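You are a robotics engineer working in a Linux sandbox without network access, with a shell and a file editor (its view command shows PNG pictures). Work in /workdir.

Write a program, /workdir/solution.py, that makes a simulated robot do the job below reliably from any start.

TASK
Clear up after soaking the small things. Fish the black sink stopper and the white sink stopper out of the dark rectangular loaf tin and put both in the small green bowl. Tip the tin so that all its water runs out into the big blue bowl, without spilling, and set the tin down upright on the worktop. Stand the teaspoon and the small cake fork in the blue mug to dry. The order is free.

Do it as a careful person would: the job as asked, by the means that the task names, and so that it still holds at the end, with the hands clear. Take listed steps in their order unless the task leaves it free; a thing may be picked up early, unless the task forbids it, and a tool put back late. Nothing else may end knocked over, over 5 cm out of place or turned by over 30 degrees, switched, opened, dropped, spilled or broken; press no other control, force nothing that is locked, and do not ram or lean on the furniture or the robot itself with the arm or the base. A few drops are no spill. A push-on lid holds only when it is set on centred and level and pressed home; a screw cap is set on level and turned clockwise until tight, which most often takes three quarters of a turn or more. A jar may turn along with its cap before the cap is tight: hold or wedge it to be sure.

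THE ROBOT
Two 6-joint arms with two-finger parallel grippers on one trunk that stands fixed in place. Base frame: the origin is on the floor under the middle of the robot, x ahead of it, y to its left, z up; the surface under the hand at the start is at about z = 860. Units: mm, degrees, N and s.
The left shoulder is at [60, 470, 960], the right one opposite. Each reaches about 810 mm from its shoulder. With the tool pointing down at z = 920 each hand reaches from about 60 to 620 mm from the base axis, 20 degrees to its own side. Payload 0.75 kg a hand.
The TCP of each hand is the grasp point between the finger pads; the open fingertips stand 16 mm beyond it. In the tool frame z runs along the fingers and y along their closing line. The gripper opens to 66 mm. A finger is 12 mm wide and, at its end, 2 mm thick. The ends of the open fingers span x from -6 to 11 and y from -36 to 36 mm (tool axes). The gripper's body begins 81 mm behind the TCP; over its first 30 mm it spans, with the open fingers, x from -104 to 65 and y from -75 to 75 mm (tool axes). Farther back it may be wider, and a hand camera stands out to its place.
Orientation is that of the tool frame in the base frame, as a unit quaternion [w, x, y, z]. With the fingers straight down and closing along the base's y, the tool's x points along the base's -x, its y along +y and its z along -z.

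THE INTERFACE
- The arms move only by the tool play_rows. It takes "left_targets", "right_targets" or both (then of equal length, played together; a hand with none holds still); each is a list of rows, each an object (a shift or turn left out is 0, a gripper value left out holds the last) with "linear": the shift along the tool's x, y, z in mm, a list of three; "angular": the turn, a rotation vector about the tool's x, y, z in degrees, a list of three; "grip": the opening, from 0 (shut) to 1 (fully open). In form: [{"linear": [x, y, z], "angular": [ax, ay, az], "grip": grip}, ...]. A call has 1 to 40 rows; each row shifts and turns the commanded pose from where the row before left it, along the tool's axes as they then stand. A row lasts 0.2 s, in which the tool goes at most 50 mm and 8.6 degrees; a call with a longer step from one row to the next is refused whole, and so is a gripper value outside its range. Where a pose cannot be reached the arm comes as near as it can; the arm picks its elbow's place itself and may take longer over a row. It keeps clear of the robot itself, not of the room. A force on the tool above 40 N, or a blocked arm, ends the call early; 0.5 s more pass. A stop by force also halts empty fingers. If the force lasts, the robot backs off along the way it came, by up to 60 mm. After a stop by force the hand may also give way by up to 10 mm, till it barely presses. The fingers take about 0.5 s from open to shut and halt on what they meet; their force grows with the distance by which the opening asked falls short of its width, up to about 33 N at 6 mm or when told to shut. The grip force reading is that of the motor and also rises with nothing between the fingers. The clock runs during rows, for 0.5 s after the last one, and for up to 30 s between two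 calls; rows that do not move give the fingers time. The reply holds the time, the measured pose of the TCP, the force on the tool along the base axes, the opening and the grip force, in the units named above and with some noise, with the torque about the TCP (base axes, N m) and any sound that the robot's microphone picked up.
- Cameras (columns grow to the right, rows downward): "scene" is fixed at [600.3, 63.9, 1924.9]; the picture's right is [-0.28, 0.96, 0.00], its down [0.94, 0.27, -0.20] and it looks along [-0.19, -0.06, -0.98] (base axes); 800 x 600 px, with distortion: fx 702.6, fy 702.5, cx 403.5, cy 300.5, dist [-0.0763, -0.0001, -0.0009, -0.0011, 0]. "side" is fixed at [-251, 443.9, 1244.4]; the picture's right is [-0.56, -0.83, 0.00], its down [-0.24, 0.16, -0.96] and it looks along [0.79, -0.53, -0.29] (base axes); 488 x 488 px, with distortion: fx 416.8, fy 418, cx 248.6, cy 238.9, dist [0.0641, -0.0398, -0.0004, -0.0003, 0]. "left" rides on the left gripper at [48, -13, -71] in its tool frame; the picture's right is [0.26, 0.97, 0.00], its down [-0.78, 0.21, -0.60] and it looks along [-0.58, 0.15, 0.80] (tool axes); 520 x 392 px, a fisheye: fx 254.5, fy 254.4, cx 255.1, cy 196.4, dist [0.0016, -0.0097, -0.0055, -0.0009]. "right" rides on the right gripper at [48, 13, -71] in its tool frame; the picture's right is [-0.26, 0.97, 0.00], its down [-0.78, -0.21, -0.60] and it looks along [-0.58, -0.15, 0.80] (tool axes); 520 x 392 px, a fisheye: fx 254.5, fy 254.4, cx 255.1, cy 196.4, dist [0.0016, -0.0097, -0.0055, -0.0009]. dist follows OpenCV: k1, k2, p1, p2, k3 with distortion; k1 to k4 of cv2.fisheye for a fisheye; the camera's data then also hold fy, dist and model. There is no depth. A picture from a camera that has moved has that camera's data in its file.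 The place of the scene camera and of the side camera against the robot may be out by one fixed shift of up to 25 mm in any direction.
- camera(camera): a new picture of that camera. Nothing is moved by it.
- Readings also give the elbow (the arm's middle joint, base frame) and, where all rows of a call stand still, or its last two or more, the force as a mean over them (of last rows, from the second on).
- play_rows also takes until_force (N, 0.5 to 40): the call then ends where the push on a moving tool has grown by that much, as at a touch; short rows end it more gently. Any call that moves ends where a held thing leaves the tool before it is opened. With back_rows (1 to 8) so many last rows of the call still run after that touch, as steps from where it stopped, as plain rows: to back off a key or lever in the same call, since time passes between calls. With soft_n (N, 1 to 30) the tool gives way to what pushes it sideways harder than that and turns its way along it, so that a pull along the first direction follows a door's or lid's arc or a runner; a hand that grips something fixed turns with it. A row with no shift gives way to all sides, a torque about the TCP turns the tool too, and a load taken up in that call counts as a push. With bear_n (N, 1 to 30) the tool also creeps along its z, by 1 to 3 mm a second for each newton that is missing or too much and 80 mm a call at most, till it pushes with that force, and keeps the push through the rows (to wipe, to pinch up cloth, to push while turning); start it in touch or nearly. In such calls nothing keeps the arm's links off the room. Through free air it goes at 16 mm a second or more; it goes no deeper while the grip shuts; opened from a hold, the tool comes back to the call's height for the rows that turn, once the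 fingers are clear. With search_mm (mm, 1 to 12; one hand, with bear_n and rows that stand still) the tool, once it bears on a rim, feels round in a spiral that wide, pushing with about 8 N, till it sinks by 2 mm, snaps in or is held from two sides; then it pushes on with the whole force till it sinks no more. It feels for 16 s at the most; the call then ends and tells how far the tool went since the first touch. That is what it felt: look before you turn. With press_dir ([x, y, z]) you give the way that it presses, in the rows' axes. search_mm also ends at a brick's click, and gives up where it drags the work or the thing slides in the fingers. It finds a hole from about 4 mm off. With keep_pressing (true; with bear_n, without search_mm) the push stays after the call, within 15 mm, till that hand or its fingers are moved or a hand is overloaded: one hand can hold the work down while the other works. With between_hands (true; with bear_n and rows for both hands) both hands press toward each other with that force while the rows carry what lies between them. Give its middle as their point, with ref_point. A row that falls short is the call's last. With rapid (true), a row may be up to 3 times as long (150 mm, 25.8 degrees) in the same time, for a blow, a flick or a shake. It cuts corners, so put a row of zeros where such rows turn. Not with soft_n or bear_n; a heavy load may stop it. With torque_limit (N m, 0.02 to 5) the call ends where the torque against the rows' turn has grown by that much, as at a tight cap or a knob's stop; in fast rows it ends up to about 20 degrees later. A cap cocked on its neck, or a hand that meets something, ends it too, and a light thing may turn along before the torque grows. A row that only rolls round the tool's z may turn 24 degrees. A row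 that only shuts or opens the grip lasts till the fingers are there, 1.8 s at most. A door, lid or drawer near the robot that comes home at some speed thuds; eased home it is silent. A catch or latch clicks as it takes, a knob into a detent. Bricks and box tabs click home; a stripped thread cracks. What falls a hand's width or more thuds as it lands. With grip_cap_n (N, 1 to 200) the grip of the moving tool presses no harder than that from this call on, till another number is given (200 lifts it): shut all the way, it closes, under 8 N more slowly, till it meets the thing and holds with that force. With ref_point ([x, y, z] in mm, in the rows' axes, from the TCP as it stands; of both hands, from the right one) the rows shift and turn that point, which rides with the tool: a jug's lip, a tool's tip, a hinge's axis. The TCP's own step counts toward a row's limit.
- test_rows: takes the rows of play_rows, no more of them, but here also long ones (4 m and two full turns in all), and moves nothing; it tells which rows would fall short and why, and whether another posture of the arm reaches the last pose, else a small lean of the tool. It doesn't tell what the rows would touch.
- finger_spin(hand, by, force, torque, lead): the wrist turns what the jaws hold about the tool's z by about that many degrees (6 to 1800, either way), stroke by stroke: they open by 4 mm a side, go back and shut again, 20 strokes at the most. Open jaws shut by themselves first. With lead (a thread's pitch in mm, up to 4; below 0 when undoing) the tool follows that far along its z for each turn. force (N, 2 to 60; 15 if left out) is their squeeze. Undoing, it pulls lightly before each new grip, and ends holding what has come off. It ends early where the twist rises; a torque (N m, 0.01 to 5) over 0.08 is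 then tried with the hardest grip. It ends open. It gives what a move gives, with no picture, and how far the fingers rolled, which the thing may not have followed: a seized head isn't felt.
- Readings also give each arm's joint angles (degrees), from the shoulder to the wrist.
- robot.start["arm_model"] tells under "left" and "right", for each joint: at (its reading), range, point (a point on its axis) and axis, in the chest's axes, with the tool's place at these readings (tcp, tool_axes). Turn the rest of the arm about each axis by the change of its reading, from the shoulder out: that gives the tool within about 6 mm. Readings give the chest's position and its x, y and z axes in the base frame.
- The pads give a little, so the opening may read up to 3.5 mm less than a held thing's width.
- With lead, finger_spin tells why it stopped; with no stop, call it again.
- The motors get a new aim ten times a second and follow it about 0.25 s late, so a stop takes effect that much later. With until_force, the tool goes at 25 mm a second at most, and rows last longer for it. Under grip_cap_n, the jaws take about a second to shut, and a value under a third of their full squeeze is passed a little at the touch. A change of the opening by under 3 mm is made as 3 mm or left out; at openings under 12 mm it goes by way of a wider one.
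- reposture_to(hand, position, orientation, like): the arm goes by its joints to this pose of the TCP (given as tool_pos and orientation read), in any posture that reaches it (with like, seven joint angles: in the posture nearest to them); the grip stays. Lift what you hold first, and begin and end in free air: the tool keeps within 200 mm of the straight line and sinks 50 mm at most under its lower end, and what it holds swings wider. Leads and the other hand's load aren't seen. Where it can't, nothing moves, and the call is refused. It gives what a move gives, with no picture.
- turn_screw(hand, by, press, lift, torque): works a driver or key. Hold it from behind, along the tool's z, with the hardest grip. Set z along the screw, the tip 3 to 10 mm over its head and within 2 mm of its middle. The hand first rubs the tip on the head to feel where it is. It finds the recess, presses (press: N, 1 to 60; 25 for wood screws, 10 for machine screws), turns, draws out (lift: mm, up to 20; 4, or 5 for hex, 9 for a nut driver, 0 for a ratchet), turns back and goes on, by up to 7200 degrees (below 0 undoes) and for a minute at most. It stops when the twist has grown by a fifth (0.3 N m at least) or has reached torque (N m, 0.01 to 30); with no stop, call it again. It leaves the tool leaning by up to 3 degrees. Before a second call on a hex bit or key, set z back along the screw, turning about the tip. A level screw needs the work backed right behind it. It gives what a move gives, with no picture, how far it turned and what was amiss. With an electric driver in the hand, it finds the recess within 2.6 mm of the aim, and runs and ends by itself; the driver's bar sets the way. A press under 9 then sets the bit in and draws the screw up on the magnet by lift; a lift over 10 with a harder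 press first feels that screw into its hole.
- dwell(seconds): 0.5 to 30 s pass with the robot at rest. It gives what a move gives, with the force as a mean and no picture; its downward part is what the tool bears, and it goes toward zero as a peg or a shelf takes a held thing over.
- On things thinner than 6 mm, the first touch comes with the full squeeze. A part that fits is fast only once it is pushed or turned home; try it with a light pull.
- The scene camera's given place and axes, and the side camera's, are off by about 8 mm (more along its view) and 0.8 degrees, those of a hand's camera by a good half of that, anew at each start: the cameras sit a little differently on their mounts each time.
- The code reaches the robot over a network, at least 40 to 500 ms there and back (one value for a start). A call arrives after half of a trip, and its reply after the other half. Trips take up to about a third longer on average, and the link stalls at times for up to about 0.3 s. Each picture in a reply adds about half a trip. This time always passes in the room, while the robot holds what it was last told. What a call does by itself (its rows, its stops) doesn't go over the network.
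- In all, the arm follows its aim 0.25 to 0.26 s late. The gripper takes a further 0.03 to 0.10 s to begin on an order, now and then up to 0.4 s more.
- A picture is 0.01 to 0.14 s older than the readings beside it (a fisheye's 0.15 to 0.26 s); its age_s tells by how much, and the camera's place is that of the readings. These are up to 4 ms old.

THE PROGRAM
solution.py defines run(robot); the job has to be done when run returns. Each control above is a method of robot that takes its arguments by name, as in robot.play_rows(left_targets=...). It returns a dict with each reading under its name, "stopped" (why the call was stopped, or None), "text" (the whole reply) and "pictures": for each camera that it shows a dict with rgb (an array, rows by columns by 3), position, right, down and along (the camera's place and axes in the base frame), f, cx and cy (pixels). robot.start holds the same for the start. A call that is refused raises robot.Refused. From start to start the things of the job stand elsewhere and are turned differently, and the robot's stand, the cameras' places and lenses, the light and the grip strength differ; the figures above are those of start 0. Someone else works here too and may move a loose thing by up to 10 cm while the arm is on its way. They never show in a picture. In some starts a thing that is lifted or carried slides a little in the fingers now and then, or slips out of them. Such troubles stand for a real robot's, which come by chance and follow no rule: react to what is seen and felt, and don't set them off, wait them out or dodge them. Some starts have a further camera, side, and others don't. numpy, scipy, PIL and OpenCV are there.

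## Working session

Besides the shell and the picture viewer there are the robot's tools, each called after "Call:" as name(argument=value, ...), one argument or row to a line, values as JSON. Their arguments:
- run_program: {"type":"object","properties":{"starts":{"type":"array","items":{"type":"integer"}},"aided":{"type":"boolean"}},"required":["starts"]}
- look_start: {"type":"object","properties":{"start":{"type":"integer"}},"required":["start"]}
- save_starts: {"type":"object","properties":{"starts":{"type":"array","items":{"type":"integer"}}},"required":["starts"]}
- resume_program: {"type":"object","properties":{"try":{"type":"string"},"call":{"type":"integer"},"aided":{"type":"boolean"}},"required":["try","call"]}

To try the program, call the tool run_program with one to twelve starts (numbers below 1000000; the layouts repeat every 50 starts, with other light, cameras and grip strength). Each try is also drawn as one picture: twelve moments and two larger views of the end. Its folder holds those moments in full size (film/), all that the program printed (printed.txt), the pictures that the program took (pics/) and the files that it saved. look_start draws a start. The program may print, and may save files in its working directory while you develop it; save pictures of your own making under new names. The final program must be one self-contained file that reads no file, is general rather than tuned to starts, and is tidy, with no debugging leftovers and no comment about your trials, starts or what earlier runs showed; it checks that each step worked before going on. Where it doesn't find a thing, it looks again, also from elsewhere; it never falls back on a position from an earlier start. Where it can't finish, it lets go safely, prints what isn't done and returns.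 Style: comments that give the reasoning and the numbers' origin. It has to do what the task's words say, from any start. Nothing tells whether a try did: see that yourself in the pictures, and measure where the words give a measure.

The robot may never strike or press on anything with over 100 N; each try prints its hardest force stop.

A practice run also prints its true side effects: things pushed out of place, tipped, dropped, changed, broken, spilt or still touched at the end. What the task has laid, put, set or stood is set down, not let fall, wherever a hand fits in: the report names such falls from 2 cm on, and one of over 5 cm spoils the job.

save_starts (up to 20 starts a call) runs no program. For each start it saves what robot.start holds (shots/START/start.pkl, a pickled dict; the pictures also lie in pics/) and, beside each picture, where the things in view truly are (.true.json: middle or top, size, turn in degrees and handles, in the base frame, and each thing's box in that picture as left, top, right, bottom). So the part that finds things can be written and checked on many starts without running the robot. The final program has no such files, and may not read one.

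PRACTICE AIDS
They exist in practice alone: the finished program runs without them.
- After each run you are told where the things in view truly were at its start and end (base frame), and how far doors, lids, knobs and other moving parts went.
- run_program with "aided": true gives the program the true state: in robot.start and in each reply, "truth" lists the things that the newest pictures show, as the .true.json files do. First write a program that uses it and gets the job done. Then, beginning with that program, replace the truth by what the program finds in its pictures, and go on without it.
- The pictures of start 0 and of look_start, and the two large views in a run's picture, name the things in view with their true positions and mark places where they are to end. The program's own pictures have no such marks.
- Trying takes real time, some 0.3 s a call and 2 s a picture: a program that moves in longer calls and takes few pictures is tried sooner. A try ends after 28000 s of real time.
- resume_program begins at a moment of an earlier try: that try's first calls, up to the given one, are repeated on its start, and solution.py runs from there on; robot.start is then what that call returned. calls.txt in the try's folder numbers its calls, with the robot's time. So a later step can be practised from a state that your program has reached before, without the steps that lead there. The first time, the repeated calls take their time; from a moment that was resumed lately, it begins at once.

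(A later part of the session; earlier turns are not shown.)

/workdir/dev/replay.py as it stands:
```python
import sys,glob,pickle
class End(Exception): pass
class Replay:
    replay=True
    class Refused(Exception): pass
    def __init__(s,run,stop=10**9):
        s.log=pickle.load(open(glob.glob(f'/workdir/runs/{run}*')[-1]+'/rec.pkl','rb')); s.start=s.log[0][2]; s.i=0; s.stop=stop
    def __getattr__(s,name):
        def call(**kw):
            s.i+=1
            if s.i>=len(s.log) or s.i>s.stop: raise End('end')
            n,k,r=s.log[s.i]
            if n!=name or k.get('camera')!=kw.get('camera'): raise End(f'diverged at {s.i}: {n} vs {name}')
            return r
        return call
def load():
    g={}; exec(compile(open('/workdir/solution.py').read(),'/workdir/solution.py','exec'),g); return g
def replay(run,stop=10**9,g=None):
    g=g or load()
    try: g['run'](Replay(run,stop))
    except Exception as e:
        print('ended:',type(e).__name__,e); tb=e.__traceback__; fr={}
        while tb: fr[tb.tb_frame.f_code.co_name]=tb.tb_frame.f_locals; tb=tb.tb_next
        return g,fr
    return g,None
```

```bash
cd /workdir; cat src/p03*; cat src/p04*
```

```text
# ---------------------------------------------------------------------------------------------
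# Pictures
# ---------------------------------------------------------------------------------------------


def sample(image, pixels):
    pixels = pixels.astype(np.float32)
    return cv2.remap(image, pixels[..., 0], pixels[..., 1], cv2.INTER_LINEAR)


def edge_directions(image, faint):
    """The gradient as a unit vector, fading out below the slope `faint`: blind to brightness."""
    slope = np.dstack([cv2.Sobel(image, -1, 1, 0), cv2.Sobel(image, -1, 0, 1)]) / 8
    return slope / np.sqrt((slope**2).sum(-1, keepdims=True) + faint**2)


class Picture:
    """One picture with its lens; `clear` marks the pixels that show the room."""

    def __init__(self, data):
        self.rgb = data["rgb"].astype(np.float32)
        axes = np.array([data["right"], data["down"], data["along"]]).T
        self.given = shift(*data["position"])
        self.given[:3, :3] = Rotation.from_matrix(axes).as_matrix()
        self.focal = np.array([data["f"], data.get("fy", data["f"])])
        self.centre = np.array([data["cx"], data["cy"]])
        self.dist = np.array(data.get("dist", [0.0] * 5))
        self.fisheye = data.get("model") == "fisheye"
        # Whiteness parts white rims from blue and green walls. Its root evens out the grain.
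        white = (self.rgb.mean(-1) + self.rgb.min(-1)) / 2
        self.tone = cv2.GaussianBlur(np.sqrt(255 * white), (0, 0), 0.8)
        self.clear = np.zeros(white.shape, np.float32)
        self.clear[3:-3, 3:-3] = 1
        if self.fisheye:  # the lens's image circle ends just beyond one focal length
            rows, columns = np.indices(white.shape)
            self.clear *= np.hypot(columns - self.centre[0], rows - self.centre[1]) < self.focal[0]

    def project(self, camera, points):
        x, y, z = np.moveaxis(apply(inverse(camera), points), -1, 0)
        k = self.dist
        if self.fisheye:
            r = np.hypot(x, y) + 1e-9
            t = np.minimum(np.arctan2(r, z), 1.45)
            gain = t * np.polyval([*k[3::-1], 1], t * t) / r
            return np.stack([x * gain, y * gain], -1) * self.focal + self.centre
        x, y = x / np.maximum(z, 1), y / np.maximum(z, 1)
        r2 = np.minimum(x * x + y * y, 2.0)
        gain = np.polyval([k[4], k[1], k[0], 1], r2)
        return np.stack([x * gain + 2 * k[2] * x * y + k[3] * (r2 + 2 * x * x),
                         y * gain + k[2] * (r2 + 2 * y * y) + 2 * k[3] * x * y],
                        -1) * self.focal + self.centre

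    def hide(self, pixels):
        """Take this polygon, and 4 pixels around it, as covered by the robot."""
        polygon = [np.round(pixels).astype(np.int32)]
        cv2.fillPoly(self.clear, polygon, 0)
        cv2.polylines(self.clear, polygon, True, 0, 8)

    def hide_balls(self, camera, balls):
        """Take the hull of these balls (x, y, z, radius) as covered."""
        around = np.r_[np.eye(3), -np.eye(3), unit(np.array(list(itertools.product([-1, 1], repeat=3))))]
        points = (balls[:, None, :3] + balls[:, None, 3:] * around).reshape(-1, 3)
        self.hide(cv2.convexHull(self.project(camera, points).astype(np.float32)))

    def shows(self, pixels):
        return sample(self.clear, pixels[None])[0] > 0.99

    def edges(self, pixels, toward_bright, reach):
        """Offset and strength (0 to 1) of the best rising edge within `reach` of each pixel."""
        at = np.arange(-reach - 1.5, reach + 1.6, 0.5)
        tones = sample(self.tone, pixels[:, None] + toward_bright[:, None] * at[:, None])
        slope, at = (tones[:, 4:] - tones[:, :-4]) / 2, at[2:-2]
        peak = (slope[:, 1:-1] >= slope[:, :-2]) & (slope[:, 1:-1] > slope[:, 2:])
        best = np.argmax(slope[:, 1:-1] * peak * np.exp(-0.5 * (at[1:-1] / reach)**2), 1)
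        i = np.arange(len(best))
        before, top, after = slope[i, best], slope[i, best + 1], slope[i, best + 2]
        offset = at[best + 1] + 0.25 * (before - after) / np.minimum(before - 2 * top + after, -1e-6)
        valid = peak[i, best] & self.shows(pixels)
        # Grain makes slopes of about 1 tone a pixel; from 4 on an edge counts in full.
        return np.where(valid, offset, 0), valid * np.clip((top - 0.8) / 3.2, 0, 1)

    def search(self, camera, name, low, high, pull=0.0):
        """The best matches (score, x, y, yaw) of a thing's outline between these corners.

        The picture is laid flat on the outline's plane. The score is the mean agreement of
        the edge directions, 1 at the most; what is covered counts against it from a third on.
        Each mm away from the middle costs `pull`, which decides where an outline could slide.
        """
        cell = 2.0
        points, tangents = OUTLINE[name][:, 0], OUTLINE[name][:, 1]
        level = np.median(points[:, 2])
        half = int(length(points[:, :2]).max() / cell) + 4
        xs, ys = (np.arange(a - half * cell, b + half * cell, cell) for a, b in zip(low, high))
        pixels = self.project(camera, np.stack(np.broadcast_arrays(xs, ys[:, None], level), -1))
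        clear = (sample(self.clear, pixels) > 0.99).astype(np.float32)
        flat = cv2.GaussianBlur(sample(self.tone, pixels), (0, 0), 0.8)
        field = edge_directions(flat, 2.0) * clear[..., None]
        eye, middle = origin(camera), np.add(low, high) / 2
        best = np.full((2, len(ys) - 2 * half, len(xs) - 2 * half), -1.0)
        for yaw in np.arange(0, PERIOD.get(name, 1), 4.0):
            # Points above the plane are drawn where the camera sees them on it.
            spots = apply(turn(z=yaw), points)[:, :2]
            spots += (middle - eye[:2]) * (points[:, 2:] - level) / (eye[2] - level)
            column, row = np.clip(np.round(spots / cell).astype(int) + half, 0, 2 * half).T
            stencil = np.zeros((2 * half + 1, 2 * half + 1, 3), np.float32)
            normals = apply(turn(z=yaw + 90), tangents) + [0, 0, 1]
            np.add.at(stencil, (row, column), normals / len(points))
            match = cv2.matchTemplate(field, np.ascontiguousarray(stencil[..., :2]), cv2.TM_CCORR)
            share = cv2.matchTemplate(clear, np.ascontiguousarray(stencil[..., 2]), cv2.TM_CCORR)
            score = match / np.maximum(share, 0.67)
            best = np.where(score > best[0], [score, np.full_like(score, yaw)], best)
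        xs, ys = np.meshgrid(xs[half:-half], ys[half:-half])
        score = best[0] - pull * np.hypot(xs - middle[0], ys - middle[1])
        peaks = (score == cv2.dilate(score, np.ones((15, 15)))) & (score > 0.5)
        found = np.stack([score, xs, ys, best[1]], -1)[peaks]
        return found[np.argsort(-found[:, 0])][:8]


# ---------------------------------------------------------------------------------------------
# What is known of the room. The cameras and the arms are each off by a centimetre and some
# degrees, so their errors are estimated along with the things' places, in one Kalman filter
# that is fed with the edges of the things, whose sizes and heights are known.
# ---------------------------------------------------------------------------------------------


class Estimate:
    """Mean and covariance of named groups of unknowns."""

    def __init__(self):
        self.slots, self.mean, self.cov = {}, np.zeros(0), np.zeros((0, 0))

    def __getitem__(self, name):
        return self.mean[self.slots[name]]

    def __contains__(self, name):
        return name in self.slots

    def fade(self, name, keep, spread):
        """Keep this share of a group's value and let it wander by `spread`."""
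        i = self.slots[name]
        self.mean[i] *= keep
        self.cov[i] *= keep
        self.cov[:, i] *= keep
        self.cov[i, i] += np.square(spread)

    def put(self, name, value, spread):
        """Set a group anew, unrelated to all the others."""
        if name not in self:
            self.slots[name] = len(self.mean) + np.arange(len(value))
            self.mean, self.cov = np.pad(self.mean, (0, len(value))), np.pad(self.cov, (0, len(value)))
        self.fade(name, 0, spread)
        self.mean[self.slots[name]] = value

    def at(self, mean):
        other = copy.copy(self)
        other.mean = mean
        return other

    def fitted(self, picture, draw, names, rough=True, faint=1.5):
        """The estimate after matching edges, and for each edge point whether it was found.

        draw(estimate) gives the pixels of the edge points and of a step along each edge. It
        depends on the groups in `names`. The unknowns u count standard deviations.
        """
        root = np.linalg.cholesky(self.cov)

        def outline(u):
            pixels, ahead = draw(self.at(self.mean + root @ u))
            return pixels, unit(ahead - pixels)[:, ::-1] * [1, -1]

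        def slopes(u):
            mean = self.mean + root @ u
            used = np.concatenate([self.slots[name] for name in names])
            here = draw(self.at(mean))[0]
            steps = [draw(self.at(mean + step))[0] - here for step in 0.01 * np.eye(len(mean))[used]]
            return np.stack(steps, -1) / 0.01 @ root[used]

        u = np.zeros(len(self.mean))
        if rough:
            # Edges are only caught from a few pixels off. So first try a grid, 3 pixels fine and
            # 3 deviations wide, along the three ways in which the drawing is most likely off.
            (pixels, normals), slope = outline(u), slopes(u)
            across = np.einsum("pi,piu->pu", normals, slope)
            _, spreads, ways = np.linalg.svd(across / np.sqrt(len(pixels)), full_matrices=False)
            steps = [np.linspace(-3, 3, 2 * min(int(s) + 1, 14) + 1) for s in spreads[:3]]
            grid = np.array(list(itertools.product(*steps)))
            tried = pixels + np.einsum("piw,gw->gpi", slope @ ways[:3].T, grid)
            field = edge_directions(cv2.GaussianBlur(picture.tone, (0, 0), 1.5), faint)
            agreement = (sample(field * picture.clear[..., None], tried) * normals).sum(-1)
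            u = grid[np.argmax(agreement.clip(0).mean(-1) - 0.004 * (grid**2).sum(1))] @ ways[:3]

        slope = slopes(u)
        for reach in (6, 4, 3, 2):
            pixels, normals = outline(u)
            offsets, strengths = picture.edges(pixels, normals, reach)
            across = np.einsum("pi,piu->pu", normals, slope)
            seen = offsets + across @ u
            for _ in range(4):
                # Cauchy weights drop stray edges. An edge point counts as good to 1 pixel, though
                # it scatters less, since its neighbours share its bias.
                misses = seen - across @ u
                weights = strengths / (1 + (3 * misses / reach)**2)
                information = np.eye(len(u)) + across.T @ (weights[:, None] * across)
                u = np.linalg.solve(information, across.T @ (weights * seen))
        result = copy.deepcopy(self)
        result.mean = self.mean + root @ u
        result.cov = root @ np.linalg.solve(information, root.T)
        return result, (np.abs(misses) < 1.5) & (strengths > 0.15)


LEAST_VIEW = 0.3  # the share of an outline that has to be in view to tell anything


def placed(place):
    return shift(place[0], place[1]) @ turn(z=place[2])


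class World:
    # What the joint offsets leave unexplained of a hand's pose (mm, degrees): flex and play.
    FLEX = np.array([1.5, 1.5, 1.5, 0.35, 0.35, 0.35])

    def __init__(self, start):
        self.known = Estimate()
        self.mount, self.last_joints = {}, {}
        self.lying = set()  # the things that stand or lie where they were last seen
        # The spreads are those that the robot's description gives for its cameras and joints.
        self.known.put("scene", np.zeros(6), [16, 16, 18, 0.8, 0.8, 0.8])
        for side in SHOULDER:
            self.mount[side] = inverse(read_pose(start, side)) @ Picture(start["pictures"][side]).given
            self.last_joints[side] = joints_for(side, read_pose(start, side))
            self.known.put((side, "mount"), np.zeros(6), [5, 3, 5, 0.4, 0.4, 0.4])
            self.known.put((side, "joints"), np.zeros(6), [1.3, 1.3, 1.3, 4, 4, 4])
            self.known.put((side, "foot"), np.zeros(3), [2.5, 2.5, 2.5])
            self.known.put((side, "flex"), np.zeros(6), self.FLEX)

    def __getitem__(self, name):
        """A thing's pose on the worktop, at z = 0."""
        return placed(self.known[name])

    def true_tool(self, side, q, known=None):
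        known = known or self.known
        tool = nudged(forward(side, q + known[side, "joints"]), known[side, "flex"])
        return shift(*known[side, "foot"]) @ tool

    def read_joints(self, side, tool):
        """The joint readings at which the tool truly has this pose."""
        tool = nudged(shift(*-self.known[side, "foot"]) @ tool, -self.known[side, "flex"])
        return joints_for(side, tool) - self.known[side, "joints"]

    def arm_moved(self, side, q):
        """Flex that was seen in one posture says little of a posture 40 degrees away."""
        keep = np.exp(-length(q - self.last_joints[side]) / 40 - 0.02)
        self.known.fade((side, "flex"), keep, self.FLEX * np.sqrt(1 - keep**2))
        self.last_joints[side] = q

    def lens(self, side, known=None):
        """The hand camera's pose in its tool frame."""
        return nudged(self.mount[side], (known or self.known)[side, "mount"])

    def camera(self, name, picture, known=None):
        known = known or self.known
        if name not in SHOULDER:
            return nudged(picture.given, known[name])
        q = joints_for(name, picture.given @ inverse(self.mount[name]))
        return self.true_tool(name, q, known) @ self.lens(name, known)

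    def fit_mount(self, side, picture, opening):
        """Learn how the camera sits on the hand from the fingers' silhouettes."""
        edges = np.concatenate([edge(line, 3) for line in both_fingers(FINGER_OUTLINE, opening)])

        def draw(known):
            return picture.project(self.lens(side, known), np.cumsum(edges, 1).swapaxes(0, 1))

        # Against the wall the silhouette is far stronger than the edges within the fingers.
        known, found = self.known.fitted(picture, draw, [(side, "mount")], faint=15.0)
        if found.mean() > 0.6:
            self.known = known
        return found.mean()

    def in_view(self, camera, picture, name):
        """Which points of a thing's outline the picture should show."""
        eye, points = self.camera(camera, picture), apply(self[name], OUTLINE[name][:, 0])
        # From flatter than 17 degrees a rim can't be told from the wall below it.
        return picture.shows(picture.project(eye, points)) & (unit(origin(eye) - points)[:, 2] > 0.3)

    def fit_things(self, camera, picture, names, rough=True):
        """Learn from these things' edges in a picture. Tell for each what share of them was found.

        A thing that has been moved or is covered matches in few points. It is left out.
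        """
        edges, shares = {}, {}
        for name in sorted(names):
            good = self.in_view(camera, picture, name)
            if good.mean() > LEAST_VIEW:
                edges[name] = np.cumsum(OUTLINE[name][good], 1).swapaxes(0, 1)

        def draw(trial):
            points = [apply(placed(trial[name]), edges[name]) for name in edges]
            return picture.project(self.camera(camera, picture, trial), np.concatenate(points, 1))

        own = [camera] if camera not in SHOULDER else [
            (camera, group) for group in ("mount", "joints", "foot", "flex")]
        while edges:
            result, found = self.known.fitted(picture, draw, own + list(edges), rough)
            parts = np.split(found, np.cumsum([e.shape[1] for e in edges.values()])[:-1])
            shares.update(zip(edges, map(np.mean, parts)))
            good = {name: edges[name] for name in edges if shares[name] > 0.5}
            if len(good) == len(edges):
                self.known = result
                break
            edges = good
        return shares

    def note(self, name, place):
        """Take a thing's place from a search. If that is as expected, what was known is kept."""
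        place = np.array(place)
        self.lying.add(name)
        if name in self.known:
            period = PERIOD.get(name, 360)
            off = place - self.known[name]
            off[2] = (off[2] + period / 2) % period - period / 2
            if length(off[:2]) < 5 and abs(off[2]) < 5:
                self.known.fade(name, 1, [2, 2, 1 if name in PERIOD else 0])
                return
            place[2] = self.known[name][2] + off[2]
        self.known.put(name, place, [100, 100, 10 if name in PERIOD else 0.01])

    def gaps(self, points, skip=()):
        """How far each point is from the nearest vessel's wall, inside or outside of it."""
        gap = np.full(points.shape[:-1], 1000.0)
        for name, (half, radius, top, narrowing) in VESSELS.items():
            if name not in self.lying or name in skip:
                continue
            local = apply(inverse(self[name]), points)
            beyond = np.abs(local[..., :2]) - half
            out = length(beyond.clip(0)) + beyond.max(-1).clip(None, 0) - radius
            above = local[..., 2] - top
            if narrowing is None:
                here = np.hypot(out.clip(0), above.clip(0)) + np.maximum(out, above).clip(None, 0)
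            else:
                within = -out - np.polyval(narrowing, above.clip(None, 0) / (WORKTOP - top))
                here = np.hypot(np.where(out < 0, within.clip(0), out), above.clip(0))
                here = np.where((out < 0) & (above < 0), within, here)
            gap = np.minimum(gap, here)
        return gap


def read_pose(reply, side):
    pose = shift(*reply[side + "_tool_pos"])
    pose[:3, :3] = Rotation.from_quat(np.roll(reply[side + "_orientation"], -1)).as_matrix()
    return pose
```

```bash
cd /workdir; cat src/p05*; cat src/p06*
```

```text
# ---------------------------------------------------------------------------------------------
# Moving an arm. Poses are true poses in the room; the World turns them into the arm's own terms.
# ---------------------------------------------------------------------------------------------

FULL_OPENING = 66.0
CLEAR_HEIGHT = 1010.0  # above the vessels and above cutlery that stands in the mug
TOO_COSTLY = 100.0


class Setback(Exception):
    """A step did not work out; it may be tried again."""


def between(first, last, shares):
    change = difference(last, first)
    return np.array([nudged(first, change * share) for share in shares])


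def shortage(margin, least, ample):
    """A cost: 0 for an ample margin, rising to 1 at the least one, and TOO_COSTLY below that."""
    return np.clip((ample - margin) / (ample - least), 0, None)**2 + TOO_COSTLY * (margin < least)


def choices(**values):
    """All combinations of these values, as one array for each."""
    return [a.ravel() for a in np.meshgrid(*values.values(), indexing="ij")]


def carried(pose, balls):
    return np.c_[apply(pose, balls[:, :3]), balls[:, 3]]


class Arm:
    def __init__(self, robot, world, side):
        self.robot, self.world, self.side = robot, world, side
        self.read(robot.start)
        self.command = self.q  # the joint angles that the next row starts from
        self.trim = np.zeros(6)  # what is added to them to make up for sag and friction
        self.load = np.zeros((0, 4))  # what is held, as balls in the tool frame
        self.taken_at = None  # the tool's pose at which that was taken

    def read(self, reply):
        self.q = joints_for(self.side, read_pose(reply, self.side))
        self.opening = reply[self.side + "_grip_width"]
        self.world.arm_moved(self.side, self.q)

    @property
    def tool(self):
        return self.world.true_tool(self.side, self.q)

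    def play(self, joints, opening=None, rest=0):
        """Run through these joint angles, one set a row, and then rest for some rows."""
        joints = [self.command, *joints]
        joints += joints[-1:] * rest
        poses = forward(self.side, np.array(joints))
        rows = [{"linear": origin(step).tolist(), "angular": rotation_vector(step).tolist()}
                for step in inverse(poses[:-1]) @ poses[1:]]
        if opening is not None:
            rows[0]["grip"] = opening / FULL_OPENING
        for first in range(0, len(rows), 40):
            part = rows[first:first + 40]
            reply = self.robot.play_rows(**{self.side + "_targets": part})
            self.read(reply)
            self.command = joints[first + len(part)]
            if reply["stopped"]:  # the next row then starts from the measured pose
                self.command, self.trim = self.q, np.zeros(6)
                raise Setback(f"the {self.side} arm stopped: {reply['stopped']}")
            lag = difference(read_pose(reply, self.side), poses[first + len(part)])
            if length(lag[:3]) > 60 or length(lag[3:]) > 12:  # twice the sag under the full tin
                raise Setback(f"the {self.side} arm doesn't follow")

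    def follow(self, joints, speed, spin, **options):
        """Run along finely spaced joint angles at up to speed mm/s and spin degrees/s."""
        joints = np.r_[[self.command], np.clip(joints + self.trim, JOINT_LOW, JOINT_HIGH)]
        poses = forward(self.side, joints)
        steps = inverse(poses[:-1]) @ poses[1:]
        spans = np.maximum(length(origin(steps)) / speed, length(rotation_vector(steps)) / spin)
        times = np.r_[0, np.cumsum(spans + 1e-6)]
        # Rows last 0.2 s. The first and last three are shorter, for a soft start and stop.
        count = int(np.ceil(times[-1] / 0.2)) + 3
        pace = np.minimum(np.minimum(np.arange(count), np.arange(count)[::-1]) + 0.7, 3.7)
        moments = np.cumsum(pace) / pace.sum() * times[-1]
        self.play(np.stack([np.interp(moments, times, q) for q in joints.T], -1), **options)

    def lowest(self, poses):
        """The height of the lowest point of hand and load."""
        balls = np.concatenate([*hand_balls(self.opening), self.load])
        return (apply(poses, balls[:, :3])[..., 2] - balls[:, 3]).min(-1)

    def swing(self, pose, speed=200.0, spin=38.0, **options):
        """Go to a pose by turning each joint evenly, but without dipping down on the way."""
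        self.trim = np.zeros(6)
        joints = np.linspace(self.command, self.world.read_joints(self.side, pose), 40)
        poses = self.world.true_tool(self.side, joints)
        lowest = self.lowest(poses)
        lift = (min(CLEAR_HEIGHT + 15, lowest[0], lowest[-1]) - lowest).clip(0)
        self.follow(self.world.read_joints(self.side, shift(z=lift) @ poses), speed, spin, **options)

    def glide(self, poses, speed=100.0, spin=25.0, **options):
        """Go in straight lines through one pose or several."""
        poses = [self.world.true_tool(self.side, self.command - self.trim), *np.reshape(poses, (-1, 4, 4))]
        path = [between(a, b, np.linspace(0, 1, 13)) for a, b in zip(poses, poses[1:])]
        joints = self.world.read_joints(self.side, np.concatenate(path))
        if np.abs(np.diff(joints, axis=0)).max() > 45:
            raise Setback(f"the {self.side} arm can't go that way")
        self.follow(joints, speed, spin, **options)

    def retrim(self):
        """Aim beyond by as much as each joint now trails. That stays alike while it goes one way."""
        self.trim = np.clip(self.command - self.q, -6, 6)

    def rise(self):
        """Go up till hand and load are above everything; at the top, inward if the reach is short."""
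        for _ in range(3):
            tool = self.tool
            missing = CLEAR_HEIGHT - self.lowest(tool)
            if missing <= 0:
                return
            pull = np.arange(0, 81, 10.0)
            inward = unit((SHOULDER[self.side] - origin(tool))[:2])
            # On turning upward the joints trail the other way, which costs some 20 mm.
            tops = shift(pull * inward[0], pull * inward[1], missing + 30) @ tool
            self.retrim()
            self.glide([shift(z=max(missing - 30, 0)) @ tool,
                        tops[np.argmin(self.strain(tops) + (pull / 80)**2)]])

    def touch_down(self, pose):
        """From just above, lower the fingertips onto the surface that they should meet at `pose`."""
        for depth in (4, 7, 10, 13):
            self.glide(shift(z=-depth) @ pose, speed=30)
            if origin(self.tool)[2] - origin(pose)[2] + depth > 3:
                break
        # Fingers that press would scrape as they shut. Friction keeps the arm down without it.
        self.play([self.q])
        self.trim = np.zeros(6)

    def grip(self, opening):
        self.play([], opening=opening, rest=2)

    def strain(self, poses):
        """What these poses cost: much near the end of a joint's range, or with a straight elbow.

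        There the joints' friction alone reads as a force near the 40 N that stop the arm.
        """
        q = self.world.read_joints(self.side, poses)
        return (shortage(np.minimum(q - JOINT_LOW, JOINT_HIGH - q).min(-1), 3, 25)
                + 3 * shortage(q[..., 2], 28, 68))

    def crowding(self, poses, opening, skip=()):
        """What these poses cost for bringing the hand near the vessels or the worktop."""
        *fingers, body = hand_balls(opening)
        fingers = np.concatenate(fingers)
        near = self.world.gaps(apply(poses, fingers[:, :3]), skip) - fingers[:, 3]
        centres = apply(poses, body[:, :3])
        # Low clutter that isn't looked for stands up to 20 mm above the worktop.
        far = np.minimum(self.world.gaps(centres), centres[..., 2] - WORKTOP - 20) - body[:, 3]
        return shortage(near.min(-1), 0, 12) + shortage(far.min(-1), 0, 30)

    def parts(self):
        """The arm's links, hand and load as groups of balls in the room."""
        elbow, wrist, _ = links(self.side, self.q + self.world.known[self.side, "joints"])
        joints = np.c_[[SHOULDER[self.side], origin(elbow), origin(wrist)], [70, 60, 55]]
        return [joints[:2], joints[1:], *(carried(self.tool, balls) for balls in hand_balls(self.opening))]


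# ---------------------------------------------------------------------------------------------
# Finding things, and bringing a hand to them
# ---------------------------------------------------------------------------------------------

REACHED = ((250.0, -620.0), (780.0, 620.0))  # the corners of the worktop that the hands can reach
# An outline scores about 0.95 on its own thing, and up to 0.8 on others.
GOOD_MATCH, SURE_MATCH = 0.8, 0.9


class Lookout:
    def __init__(self, robot):
        self.robot = robot
        self.world = World(robot.start)
        self.arms = {side: Arm(robot, self.world, side) for side in SHOULDER}
        self.done = set()  # the things that have been dealt with

    def calibrate(self, arm):
        """Hold the fingers up before the bright wall, to see where the camera sits on the hand."""
        for heading, lean in ((10, 65), (25, 75), (-10, 55), (0, 85)):
            arm.swing(shift(*SHOULDER[arm.side]) @ turn(z=heading) @ shift(320, 0, 250)
                      @ pointing(0, lean), rest=1, opening=FULL_OPENING)
            picture = Picture(self.robot.camera(camera=arm.side)["pictures"][arm.side])
            if self.world.fit_mount(arm.side, picture, arm.opening) > 0.9:
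                return

    def park(self, arm):
        """Out to the arm's own side, in front of the worktop and out of the scene camera's way."""
        heading = -25 * MIRROR[arm.side]
        pose = shift(*SHOULDER[arm.side]) @ turn(z=heading) @ shift(210, 0, 190) @ pointing(0)
        if length(origin(pose) - origin(arm.tool)) > 50:
            arm.rise()
            arm.swing(pose, opening=FULL_OPENING)

    def picture(self, camera, loads=True):
        """A new picture, with the robot and what it holds marked as covered."""
        picture = Picture(self.robot.camera(camera=camera)["pictures"][camera])
        eye = self.world.camera(camera, picture)
        for side, arm in self.arms.items():
            if side == camera:
                for line in both_fingers(FINGER_COVER, arm.opening):
                    picture.hide(picture.project(self.world.lens(side), edge(line, 6)[:, 0]))
            elif camera == "scene":
                for balls in arm.parts():
                    picture.hide_balls(eye, balls)
            if loads and len(arm.load) and camera in (side, "scene"):
                picture.hide_balls(eye, carried(arm.tool, arm.load))
        return picture

    def survey(self, camera="scene", names=tuple(OUTLINE)):
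        """Search a picture all over for these things, and tell which of them it shows."""
        world, picture = self.world, self.picture(camera)
        if camera in SHOULDER:
            world.fit_things(camera, picture, world.lying - set(names))
        eye, seen = world.camera(camera, picture), []
        for group in [[name] for name in VESSELS] + [STOPPERS, CUTLERY]:
            # Each thing may be at any of its matches or, at a fixed score, out of sight.
            group, options = [name for name in group if name in names], []
            for name in group:
                matches = picture.search(eye, name, *REACHED)
                options.append([(SURE_MATCH if name in self.done else GOOD_MATCH,),
                                *(match for match in matches if self.plausible(name, match[1:3]))])
            apart = [pick for pick in itertools.product(*options)
                     if sum(map(len, pick)) < 8 or length(pick[0][1:3] - pick[1][1:3]) > 20]
            for name, match in zip(group, max(apart, key=lambda pick: sum(m[0] for m in pick))):
                if len(match) > 1:
                    world.note(name, match[1:])
                    seen.append(name)
        world.fit_things(camera, picture, seen, rough=False)
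        return seen

    def plausible(self, name, spot):
        """Loose things don't lie on a vessel's rim, nor are they sought where they belong."""
        if name in VESSELS:
            return True
        home = "small bowl" if name in STOPPERS else "mug"
        if home in self.world.lying and length(spot - origin(self.world[home])[:2]) < ROUND[home][0]:
            return False
        return self.world.gaps(np.r_[spot, KNOB_TOP][None])[0] > 5

    def look(self, arm, name):
        """See to a thing's place, by the hand's camera or the scene's. Tell how far it is off."""
        world, missed = self.world, False
        for camera in (arm.side, "scene"):
            picture = self.picture(camera)
            world.fit_things(camera, picture, world.lying - {name})
            if world.in_view(camera, picture, name).mean() <= LEAST_VIEW:
                continue
            known = copy.deepcopy(world.known)
            before = known[name]
            matches = picture.search(world.camera(camera, picture), name, before[:2] - 40,
                                     before[:2] + 40, pull=0.001)
            matched = len(matches) and matches[0, 0] > 0.7
            world.note(name, matches[0, 1:] if matched else before)
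            # A thing that is half covered matches badly, but its edges can still bear out its place.
            share = world.fit_things(camera, picture, [name], rough=False).get(name, 0)
            if share > (0.35 if matched else 0.5):
                off = world.known[name] - before
                return length(off[:2]) + abs(off[2])
            world.known, missed = known, missed or share < 0.25 or matched
        if missed:
            raise Setback(f"the {name} isn't where it was")
        return 0.0

    def viewpoint(self, arm, name, grasp):
        """A pose like `grasp`, well above the vessels, from which the camera sees all of a thing."""
        thing = apply(self.world[name], OUTLINE[name][:, 0])
        ahead, aside, back, tip = choices(ahead=np.arange(-90, 91, 30), aside=[-40, 0, 40],
                                          back=[140, 180, 220], tip=[-30, -15, 0, 15, 30])
        poses = moved_to(grasp, thing.mean(0)) @ turn(y=tip) @ shift(ahead, aside, -back)
        x, y, z = np.moveaxis(apply(inverse(poses @ self.world.lens(arm.side)), thing), -1, 0)
        # The camera's view is clear from 42 to 12 degrees above its axis, and between the fingers.
        up, sideways = np.degrees(np.arctan2(-y, z)), np.degrees(np.arctan2(np.abs(x), z))
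        hidden = (up > 40) | (sideways > 40) | ((up < 14) & (sideways > 14)) | (up < -20)
        cost = (arm.strain(poses) + 6 * hidden.mean(-1) + (tip / 60)**2
                + (length(origin(poses) - origin(grasp) - [0, 0, 150]) / 150)**2
                + TOO_COSTLY * (arm.lowest(poses) < CLEAR_HEIGHT))
        return poses[np.argmin(cost)]

    def size_up(self, arm, name, plan):
        """Look at a thing from close by till it is where the plan took it to be. Give the grip."""
        for _ in range(3):
            grip = plan()
            arm.swing(self.viewpoint(arm, name, self.world[name] @ grip), rest=1, opening=FULL_OPENING)
            if self.look(arm, name) < 15:
                return grip
        raise Setback(f"the {name} doesn't stay in place")

    def close_in(self, arm, name, poses, opening=None):
        """Go through these poses, given in a thing's frame, and see at each that it has stayed."""
        for pose in poses:
            arm.glide(self.world[name] @ pose, speed=70, rest=1, opening=opening)
            if self.look(arm, name) > 8:
                raise Setback(f"the {name} has moved")
            arm.retrim()

    def take_hold(self, arm, name, widths, balls):
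        """Shut the fingers on a thing, and make sure by their opening that it is between them."""
        opening = arm.opening
        arm.grip(0)
        if not widths[0] <= arm.opening <= widths[1]:
            arm.grip(opening)
            raise Setback(f"the fingers didn't get hold of the {name}")
        arm.load = carried(inverse(arm.tool) @ self.world[name], balls)
        arm.taken_at = arm.tool
        self.world.lying.discard(name)

    def let_go(self, arm, opening):
        arm.grip(opening)
        arm.load = arm.load[:0]

    def put_back(self, arm):
        """Set what is held down where it was taken, gently enough for a tin with water in it."""
        arm.rise()
        above = shift(z=CLEAR_HEIGHT - WORKTOP) @ arm.taken_at
        arm.swing(above, speed=80, spin=20)
        for height in (70, 20, 0):
            arm.retrim()
            arm.glide(shift(z=height) @ arm.taken_at, speed=50)
        self.let_go(arm, arm.opening + 30)

    def withdraw(self, arm):
        """Put down what the hand still holds and take it away, starting anew after a stop."""
        for _ in range(4):
            try:
                if len(arm.load) and arm.opening > 1:
                    self.put_back(arm)
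                arm.load = arm.load[:0]
                self.park(arm)
                return
            except Setback as setback:
                print(setback)


def cheapest(cost, options, what):
    if cost.min() >= TOO_COSTLY:
        raise Setback(f"there is no way to {what}")
    return options[np.argmin(cost)]


def outline_balls(name, radius):
    return np.c_[OUTLINE[name][:, 0], np.full(len(OUTLINE[name]), radius)]
```

```bash
cd /workdir; cat src/p07*; cat src/p08*; cat src/p09*; cat src/p10*
```

```text
# ---------------------------------------------------------------------------------------------
# The stoppers
# ---------------------------------------------------------------------------------------------

KNOB_OPENING = 40.0  # 12 mm to spare on either side of a knob
KNOB_WIDTHS = (9.0, 19.0)


def stopper_releases(arm, grip, way):
    """Tool poses, in the small bowl's frame, that set a held stopper down; and what they cost."""
    bowl = arm.world["small bowl"]
    heading = np.arange(0, 360, 15.0)
    # The two lie side by side, 22 mm off the middle, where the floor has risen by some 5 mm.
    poses = (turn(z=bearing(origin(bowl) - SHOULDER[arm.side]))
             @ shift(0, 22 * way, SMALL_BOWL_FLOOR + 6 - TIN_FLOOR) @ turn(z=heading) @ grip)
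    tools = bowl @ poses
    twist = arm.world.read_joints(arm.side, tools)[:, 5]
    return poses, (arm.strain(tools) + arm.strain(shift(z=150) @ tools) + arm.crowding(tools, 30)
                   + (twist / 150)**2)


def plan_stopper(arm, name, way):
    """The grip, in the stopper's frame, that takes it by its knob."""
    stopper = arm.world[name]
    lean, swerve = choices(lean=np.arange(0, 31, 5.0), swerve=np.arange(-90, 91, 15.0))
    # The fingertips lie 3 mm off the tool's axis. They stay 4 mm above the disc.
    grips = (shift(z=KNOB_TOP - 10) @ pointing(bearing(origin(stopper) - SHOULDER[arm.side]) + swerve, lean)
             @ shift(-3, 0, -10))
    tools = stopper @ grips
    cost = (arm.strain(tools) + arm.strain(shift(z=150) @ tools) + arm.crowding(tools, KNOB_OPENING)
            + (lean / 40)**2 + (swerve / 150)**2)
    for value in np.unique(lean):
        cost[lean == value] += stopper_releases(arm, grips[lean == value][0], way)[1].min()
    return cheapest(cost, grips, f"take the {name}")


def move_stopper(lookout, name):
    world, arm = lookout.world, lookout.arms["left"]
    way = 1 if name == STOPPERS[0] else -1
    grip = lookout.size_up(arm, name, lambda: plan_stopper(arm, name, way))
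    lookout.close_in(arm, name, shift(z=[90, 45, 14, 0]) @ grip, KNOB_OPENING)
    lookout.take_hold(arm, name, KNOB_WIDTHS, outline_balls(name, 5))
    arm.rise()
    poses, cost = stopper_releases(arm, grip, way)
    release = cheapest(cost, poses, "reach into the small bowl")
    arm.swing(shift(z=150) @ world["small bowl"] @ release, rest=1)
    lookout.look(arm, "small bowl")
    lookout.close_in(arm, "small bowl", shift(z=[70, 15, 0]) @ release)
    lookout.let_go(arm, 30)
    lookout.done.add(name)
    arm.rise()


# ---------------------------------------------------------------------------------------------
# The tin
# ---------------------------------------------------------------------------------------------

WALL_OPENING = 44.0
WALL_WIDTHS = (1.5, 9.0)
# The walls slope by 10 degrees and the flange stands out beyond them. At this lean the outer
# finger meets the flange and, 50 mm lower, the wall, so that the tin can't sag in the grip.
WALL_LEAN, WALL_DEPTH = 14.0, 50.0
CARRY_HEIGHT = 985.0  # of the tin's lowest point: 25 mm above the big bowl
# Water that stands 25 mm deep reaches a corner's rim at 20 degrees, and since the walls slope
# the last of it has left at 80.
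FIRST_TILT, LAST_TILT = 14.0, 102.0
TIN_CORNERS = np.array([(sx * x, sy * y, z) for sx in (1, -1) for sy in (1, -1)
                        for x, y, z in ((*TIN_HALF, TIN_TOP), (*(TIN_HALF - 16), WORKTOP))])


def wall_grips():
    """Tool poses, in the tin's frame, on the middle of a long wall; and what they cost."""
    wall, roll, slant = choices(wall=[0, 180], roll=[0, 180], slant=np.arange(-27, 28, 9.0))
    grips = (turn(z=wall) @ shift(0, TIN_HALF[1] - 4, TIN_TOP) @ turn(x=-WALL_LEAN)
             @ shift(z=-WALL_DEPTH) @ pointing(0, slant, roll) @ shift(-3, 0, -16))
    return grips, (slant / 40)**2


def tipped(tilt, downhill, heading, swerve, spot):
    """The tin's pose when it is tipped toward its corner in the direction `downhill`.

    That corner's lip stays over `spot`, short of it by the 25 mm that the stream carries. It
    points to `heading` at first, and swerves on the way.
    """
    way = np.stack([np.cos(np.radians(downhill)), np.sin(np.radians(downhill))], -1)
    lip = np.sign(way) * (TIN_HALF - 17.6) + 14 * way
    pose = (turn(z=heading + swerve * (tilt - FIRST_TILT) / (LAST_TILT - FIRST_TILT)) @ shift(-25)
            @ turn(y=tilt) @ turn(z=-downhill) @ shift(-lip[..., 0], -lip[..., 1], -TIN_TOP))
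    lowest = apply(pose, TIN_CORNERS)[..., 2].min(-1)
    return shift(spot[..., 0], spot[..., 1], CARRY_HEIGHT - lowest) @ pose


def plan_pour(arm, grip, start):
    """The cheapest way to pour with this grip from the tin's pose `start`: cost, tilt -> tool."""
    bowl = origin(arm.world["big bowl"])
    downhill, twist, swerve, nearer = choices(
        downhill=[a + b for a in (0, 180) for b in (-60, -45, -30, 30, 45, 60)],
        twist=np.arange(-75, 76, 15.0), swerve=np.arange(-75, 76, 25.0), nearer=[0, 20, 40, 55])
    heading = bearing(start[:2, 0]) + twist + downhill
    spot = bowl + nearer[:, None] * unit(SHOULDER[arm.side] * [1, 1, 0] - bowl)
    tilts = np.array([FIRST_TILT, 30, 50, 75, LAST_TILT])[:, None]
    tools = tipped(tilts, downhill, heading, swerve, spot) @ grip
    joints = arm.world.read_joints(arm.side, np.concatenate([0 * tools[:1] + start @ grip, tools]))
    travel = np.abs(np.diff(joints, axis=0)).max(-1)
    cost = (arm.strain(tools).max(0) + (travel.sum(0) / 250)**2 + TOO_COSTLY * (travel.max(0) > 120)
            + (nearer / 45)**4 + (swerve / 120)**2 + 0.5 * np.sin(np.radians(downhill))**4)
    best = np.argsort(cost)[:40]
    cost = cost[best] + arm.crowding(tools[:, best], 5, skip=["tin"]).max(0)
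    i = best[np.argmin(cost)]
    arm.note = (downhill[i], twist[i], swerve[i], nearer[i])
    return cost.min(), lambda tilt: tipped(tilt, downhill[i], heading[i], swerve[i], spot[i]) @ grip


def plan_tin(arm):
    """The grip, in the tin's frame, from which the tin is best lifted and poured."""
    tin = arm.world["tin"]
    lifted = shift(z=CARRY_HEIGHT - WORKTOP) @ tin
    grips, cost = wall_grips()
    cost = (cost + arm.strain(tin @ grips) + arm.strain(lifted @ grips)
            + arm.crowding(tin @ grips, WALL_OPENING, skip=["tin"]))
    for i in np.flatnonzero(cost < TOO_COSTLY):
        cost[i] += plan_pour(arm, grips[i], lifted)[0]
    arm.note2 = np.argmin(cost), cost.min().round(1)
    return cheapest(cost, grips, "pour from the tin")


def free_place(arm, place, grip):
    """A place for the tin near this one, with room to the other vessels."""
    x, y = choices(x=np.arange(-60, 61, 6.0), y=np.arange(-120, 121, 6.0))
    places = shift(x, y) @ place
    room = arm.world.gaps(apply(places, OUTLINE["tin"][:, 0])).min(-1)
    cost = shortage(room, 5, 35) + arm.strain(places @ grip) + (np.hypot(x, y) / 60)**2
    return cheapest(cost, places, "set the tin down")


def empty_tin(lookout):
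    world, arm = lookout.world, lookout.arms["left"]
    grip = lookout.size_up(arm, "tin", lambda: plan_tin(arm))
    lookout.close_in(arm, "tin", grip @ shift(z=[-110, -70, -40, -14, 0]), WALL_OPENING)
    lookout.take_hold(arm, "tin", WALL_WIDTHS, np.c_[TIN_CORNERS, np.zeros(8)])
    place = free_place(arm, world["tin"], grip)
    arm.trim = np.zeros(6)
    arm.glide([shift(z=30) @ world["tin"] @ grip, shift(z=80) @ place @ grip], speed=50)
    lifted = shift(z=CARRY_HEIGHT - WORKTOP) @ place
    arm.retrim()
    arm.glide(lifted @ grip, speed=50, rest=1)
    lookout.look(arm, "big bowl")

    cost, pour = plan_pour(arm, grip, lifted)
    arm.retrim()
    arm.glide(pour(FIRST_TILT), speed=60, spin=12, rest=1)
    for first, last, spin in ((FIRST_TILT, 26, 6), (26, 40, 5), (40, 58, 6), (58, 80, 10), (80, LAST_TILT, 14)):
        if lookout.look(arm, "big bowl") > 15:
            raise Setback("the big bowl has moved")
        arm.retrim()
        arm.glide(pour(np.linspace(first, last, 4)[1:]), speed=60, spin=spin)
    arm.play([], rest=15)
    for first, last in ((LAST_TILT, 70), (70, FIRST_TILT)):
        arm.glide(shift(z=20) @ pour(np.linspace(first, last, 5)[1:]))
        arm.retrim()
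    arm.glide(shift(z=15) @ lifted @ grip, rest=1)
    lookout.look(arm, "big bowl")

    place = free_place(arm, place, grip)
    for height in (90, 45, 18, -6):
        arm.retrim()
        arm.glide(shift(z=height) @ place @ grip, speed=25 + height / 2)
    lookout.let_go(arm, WALL_OPENING)
    lookout.done.add("tin")
    world.note("tin", [*origin(place)[:2], bearing(place[:2, 0])])
    arm.glide(arm.tool @ shift(z=-80))
    arm.rise()


# ---------------------------------------------------------------------------------------------
# The cutlery
# ---------------------------------------------------------------------------------------------

HANDLE_OPENING = 30.0  # 9 mm to spare on either side of a handle
HANDLE_WIDTHS = (1.0, 15.0)
# A piece is held this far from its middle: standing in the mug, that is 25 mm above the rim.
HANDLE_SPOT = -42.0


def handle_grips():
    """Tool poses in a piece's frame, with the fingertips on the worktop; and their leans."""
    lean, roll = choices(lean=np.arange(-15, 36, 5.0), roll=[0, 180])
    grips = pointing(0, lean, roll) @ shift(-3, 0, -16)
    # A fingertip is 10 mm wide, so a lean lowers its rear corner.
    return shift(HANDLE_SPOT, 0, WORKTOP + 5 * np.sin(np.radians(abs(lean)))) @ grips, lean


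def cutlery_releases(arm, grip, second):
    """Tool poses, in the mug's frame, that stand a held piece in it head down; and their costs."""
    mug = arm.world["mug"]
    facing, tilt = choices(facing=np.arange(0, 360, 10.0), tilt=[5, 10, 15, 20, 25])
    # The piece's top leans away from the hand, so that it falls clear of the fingers. The second
    # piece's tip goes in beside the first one's head, on the hand's side.
    tip = shift(14, 0, MUG_FLOOR + 13) if second else shift(3, 0, MUG_FLOOR + 7)
    poses = turn(z=facing) @ tip @ turn(y=90 - tilt) @ shift(-CUTLERY_HALF, 0, -WORKTOP - 5) @ grip
    tools = mug @ poses
    return poses, (arm.strain(tools) + arm.strain(shift(z=140) @ tools)
                   + arm.crowding(tools, HANDLE_OPENING) + ((tilt - 15) / 20)**2)


def plan_cutlery(arm, name, second):
    """The grip, in a piece's frame, from which it is best lifted and stood in the mug."""
    grips, lean = handle_grips()
    tools = arm.world[name] @ grips
    cost = (arm.strain(tools) + arm.strain(shift(z=130) @ tools) + arm.crowding(tools, HANDLE_OPENING)
            + (lean / 50)**2)
    for i in np.flatnonzero(cost < TOO_COSTLY):
        cost[i] += cutlery_releases(arm, grips[i], second)[1].min()
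    return cheapest(cost, grips, f"take the {name}")


def stand_cutlery(lookout, name):
    world, arm = lookout.world, lookout.arms["right"]
    second = bool(lookout.done & set(CUTLERY))
    grip = lookout.size_up(arm, name, lambda: plan_cutlery(arm, name, second))
    lookout.close_in(arm, name, shift(z=[90, 45, 12]) @ grip, HANDLE_OPENING)
    arm.touch_down(world[name] @ grip)
    lookout.take_hold(arm, name, HANDLE_WIDTHS, outline_balls(name, 3))
    arm.rise()
    poses, cost = cutlery_releases(arm, grip, second)
    release = cheapest(cost, poses, "reach the mug")
    arm.swing(shift(z=140) @ world["mug"] @ release, rest=1)
    lookout.look(arm, "mug")
    lookout.close_in(arm, "mug", shift(z=[100, 35, 0]) @ release)
    lookout.let_go(arm, HANDLE_OPENING)
    lookout.done.add(name)
    arm.rise()


# ---------------------------------------------------------------------------------------------
# The job
# ---------------------------------------------------------------------------------------------


def run(robot):
    lookout = Lookout(robot)
    for arm in lookout.arms.values():
        lookout.calibrate(arm)
        lookout.park(arm)
    chores = [(name, move_stopper) for name in STOPPERS] + [("tin", lambda k, _: empty_tin(k))] + [
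        (name, stand_cutlery) for name in CUTLERY]
    for name, chore in chores:
        for attempt in range(5):
            seen = lookout.survey()
            try:
                if name not in seen:
                    raise Setback(f"the {name} isn't seen")
                chore(lookout, name)
            except Setback as setback:
                print(name, setback)
            for arm in lookout.arms.values():
                lookout.withdraw(arm)
            if name in lookout.done:
                break
    print("at the end:", lookout.survey())
```

```bash
cd /workdir; ls shots | tr '\n' ' '; ls runs | tr '\n' ' '; ls runs/018_start7 runs/018_start7/pics; cat dev/dbg.py dev/none.py dev/why.py dev/calls.py dev/tr.py
```

```text
0 1 10 11 12 13 14 15 16 17 18 19 2 20 21 22 23 24 25 26 27 28 29 3 30 31 32 33 34 35 36 37 38 39 4 5 6 7 8 9 003_start0 004_start0 004_start1 005_start10 005_start2 005_start3 005_start8 006_start0 007_start0 008_start0 009_start0 010_start0 011_start0 012_start0 013_start0 013_start13 014_start13 014_start3 015_start0 016_start0 016_start1 017_start1 017_start2 017_start3 017_start4 017_start5 017_start6 018_start2 018_start3 018_start4 018_start5 018_start7 018_start8 runs/018_start7:
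calls.txt
film
film.png
meta.pkl
pics
printed.txt
rec.pkl
solution.py

runs/018_start7/pics:
000_left.json
000_left.png
000_right.json
000_right.png
000_scene.json
000_scene.png
000_side.json
000_side.png
002_left.json
002_left.png
006_right.json
006_right.png
009_scene.json
009_scene.png
np.set_printoptions(precision=1, suppress=True, linewidth=200)
import pickle as _pickle, sys as _sys
class Recorder:
    def __init__(s,robot): s.robot=robot; s.start=robot.start; s.Refused=robot.Refused; s.log=[('start',{},robot.start)]; s.meta=[None]
    def __getattr__(s,name):
        def call(**kw):
            r=getattr(s.robot,name)(**kw); s.log.append((name,kw,r))
            f=_sys._getframe(1); st=[]; arm=None
            while f and f.f_code.co_name!='recorded_run':
                st.append('%s:%d'%(f.f_code.co_name,f.f_lineno)); f=f.f_back
            s.meta.append(st[::-1])
            return r
        return call
def recorded(fn):
    def recorded_run(robot):
        if type(robot).__name__=='Replay': return fn(robot)
        r=Recorder(robot)
        try: return fn(r)
        finally:
            _pickle.dump(r.log,open('rec.pkl','wb')); _pickle.dump(r.meta,open('meta.pkl','wb'))
    return recorded_run
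import builtins as _b
def print(*a,**k): _b.print(' '.join(map(str,a)).replace('arm stopped: stopped ','')[:100])

"""why.py RUN CALL : replay up to the call and draw the last two pictures with masks and the believed outlines"""
import sys,cv2,numpy as np,glob
import replay as R
from mont import mont
def why(run,stop,last=2,crop=True):
    g=R.load(); g['print']=lambda *a,**k:None; shots=[]; L=g['Lookout']; orig=L.picture
    def pic(s,camera,*a,**k):
        p=orig(s,camera,*a,**k); shots.append((s.robot.i,camera,p,s,g['copy'].deepcopy(s.world))); del shots[:-last]; return p
    L.picture=pic
    g,fr=R.replay(run,stop,g); ims=[]; lab=[]
    for i,cam,p,K,W in shots:
        im=(255*(p.rgb[...,::-1]/255.)**.7*(0.6+0.4*p.clear[...,None])).astype('uint8'); im=cv2.resize(im,None,fx=2,fy=2,interpolation=cv2.INTER_CUBIC)
        for n in W.lying:
            px=p.project(W.camera(cam,p),g['apply'](W[n],g['OUTLINE'][n][:,0])); v=W.in_view(cam,p,n)
            for (x,y),ok in zip(px,v):
                if abs(x)<2000 and abs(y)<2000: cv2.circle(im,(int(2*x+.5),int(2*y+.5)),1,(0,255,0) if ok else (0,0,255),-1)
        if cam=='scene' and crop:
            c=p.project(W.camera(cam,p),np.array([[*W.known[crop][:2],930.]]) if isinstance(crop,str) else np.array([[520,0,900.]]))[0]*2
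            x=int(np.clip(c[0]-400,0,800)); y=int(np.clip(c[1]-300,0,600)); im=im[y:y+600,x:x+800]
        else: im=cv2.resize(im,(800,600),interpolation=cv2.INTER_AREA)
        ims.append(im); lab.append(f'{run} {i} {cam}')
    return ims,lab,g,fr
if __name__=='__main__':
    A=sys.argv[1:]; ims=[]; lab=[]
    for a in A:
        r,s,n,*c=a.split(','); i,l,_,_=why(r,int(s),int(n),c[0] if c else True); ims+=i; lab+=l
    mont([cv2.resize(i,None,fx=.75,fy=.75,interpolation=cv2.INTER_AREA) for i in ims],'/workdir/dev/z.png',2 if len(ims)<5 else 3,1,lab)
from lib import *
def load(run):
    d=glob.glob(f'/workdir/runs/{run}*')[-1]; return pickle.load(open(d+'/rec.pkl','rb')),pickle.load(open(d+'/meta.pkl','rb'))
def where(m): return '>'.join(x.split(':')[0][:9]+(':'+x.split(':')[1] if k==0 else '') for k,x in enumerate([x for x in m if x.split(':')[0] not in('run','play','follow','<lambda>','picture','persist')]))
if __name__=='__main__':
  L,M=load(sys.argv[1]); a,b=int(sys.argv[2]),int(sys.argv[3]); name=sys.argv[4] if len(sys.argv)>4 else '###'
  cmd={s:read_pose(L[0][2],s) for s in SHOULDER}
  for i,(n,k,r) in enumerate(L):
    t=['%s y%d t%s'%(np.array(t['centre']).astype(int),t['yaw'],t.get('tilt')) for t in (r.get('truth') or []) if name in t['name'] and 'centre' in t]
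    if n!='play_rows':
        if a<=i<=b and len(sys.argv)>5: print(i,k.get('camera',n),*t)
        continue
    for s in SHOULDER:
        if s+'_targets' not in k: continue
        for row in k[s+'_targets']: cmd[s]=cmd[s]@shift(*row.get('linear',[0,0,0]))@turn(*row.get('angular',[0,0,0]))
        R=read_pose(r,s); I=lambda v:str(np.round(v).astype(int).tolist()).replace(' ','')
        if a<=i<=b: print(i,where(M[i]),'t%.0f'%r['t'],'n%d'%len(k[s+'_targets']),I(origin(R)),'lag',I(difference(R,cmd[s])),'q',I(joints_for(s,R)),'w',r[s+'_grip_width'],'F',I(r[s+'_contact_force']),*t,(r['stopped'] or '')[:70])
        if r['stopped']: cmd[s]=R
"""tr.py RUN a b : trace searches and fits between these calls"""
import sys,numpy as np,replay as R
np.set_printoptions(precision=2,suppress=True,linewidth=200)
def trace(run,a,b):
    g=R.load(); g['print']=lambda *a,**k:None; st={}
    L=g['Lookout']; oi=L.__init__
    def init(s,robot): oi(s,robot); st['K']=s
    L.__init__=init
    on=lambda:a<=st['K'].robot.i<=b
    P=g['Picture']; os_=P.search
    def search(s,cam,name,*x,**k):
        m=os_(s,cam,name,*x,**k)
        if on(): print(st['K'].robot.i,'search',name,m[:2].round(2).tolist())
        return m
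    P.search=search
    E=g['Estimate']; of=E.fitted
    def fitted(s,p,draw,names,*x,**k):
        r,f=of(s,p,draw,names,*x,**k)
        if on(): print(st['K'].robot.i,'  fit',[n for n in names if isinstance(n,str)],len(f),f.mean().round(2))
        return r,f
    E.fitted=fitted
    return R.replay(run,b,g),st
if __name__=='__main__': trace(sys.argv[1],int(sys.argv[2]),int(sys.argv[3]))
```

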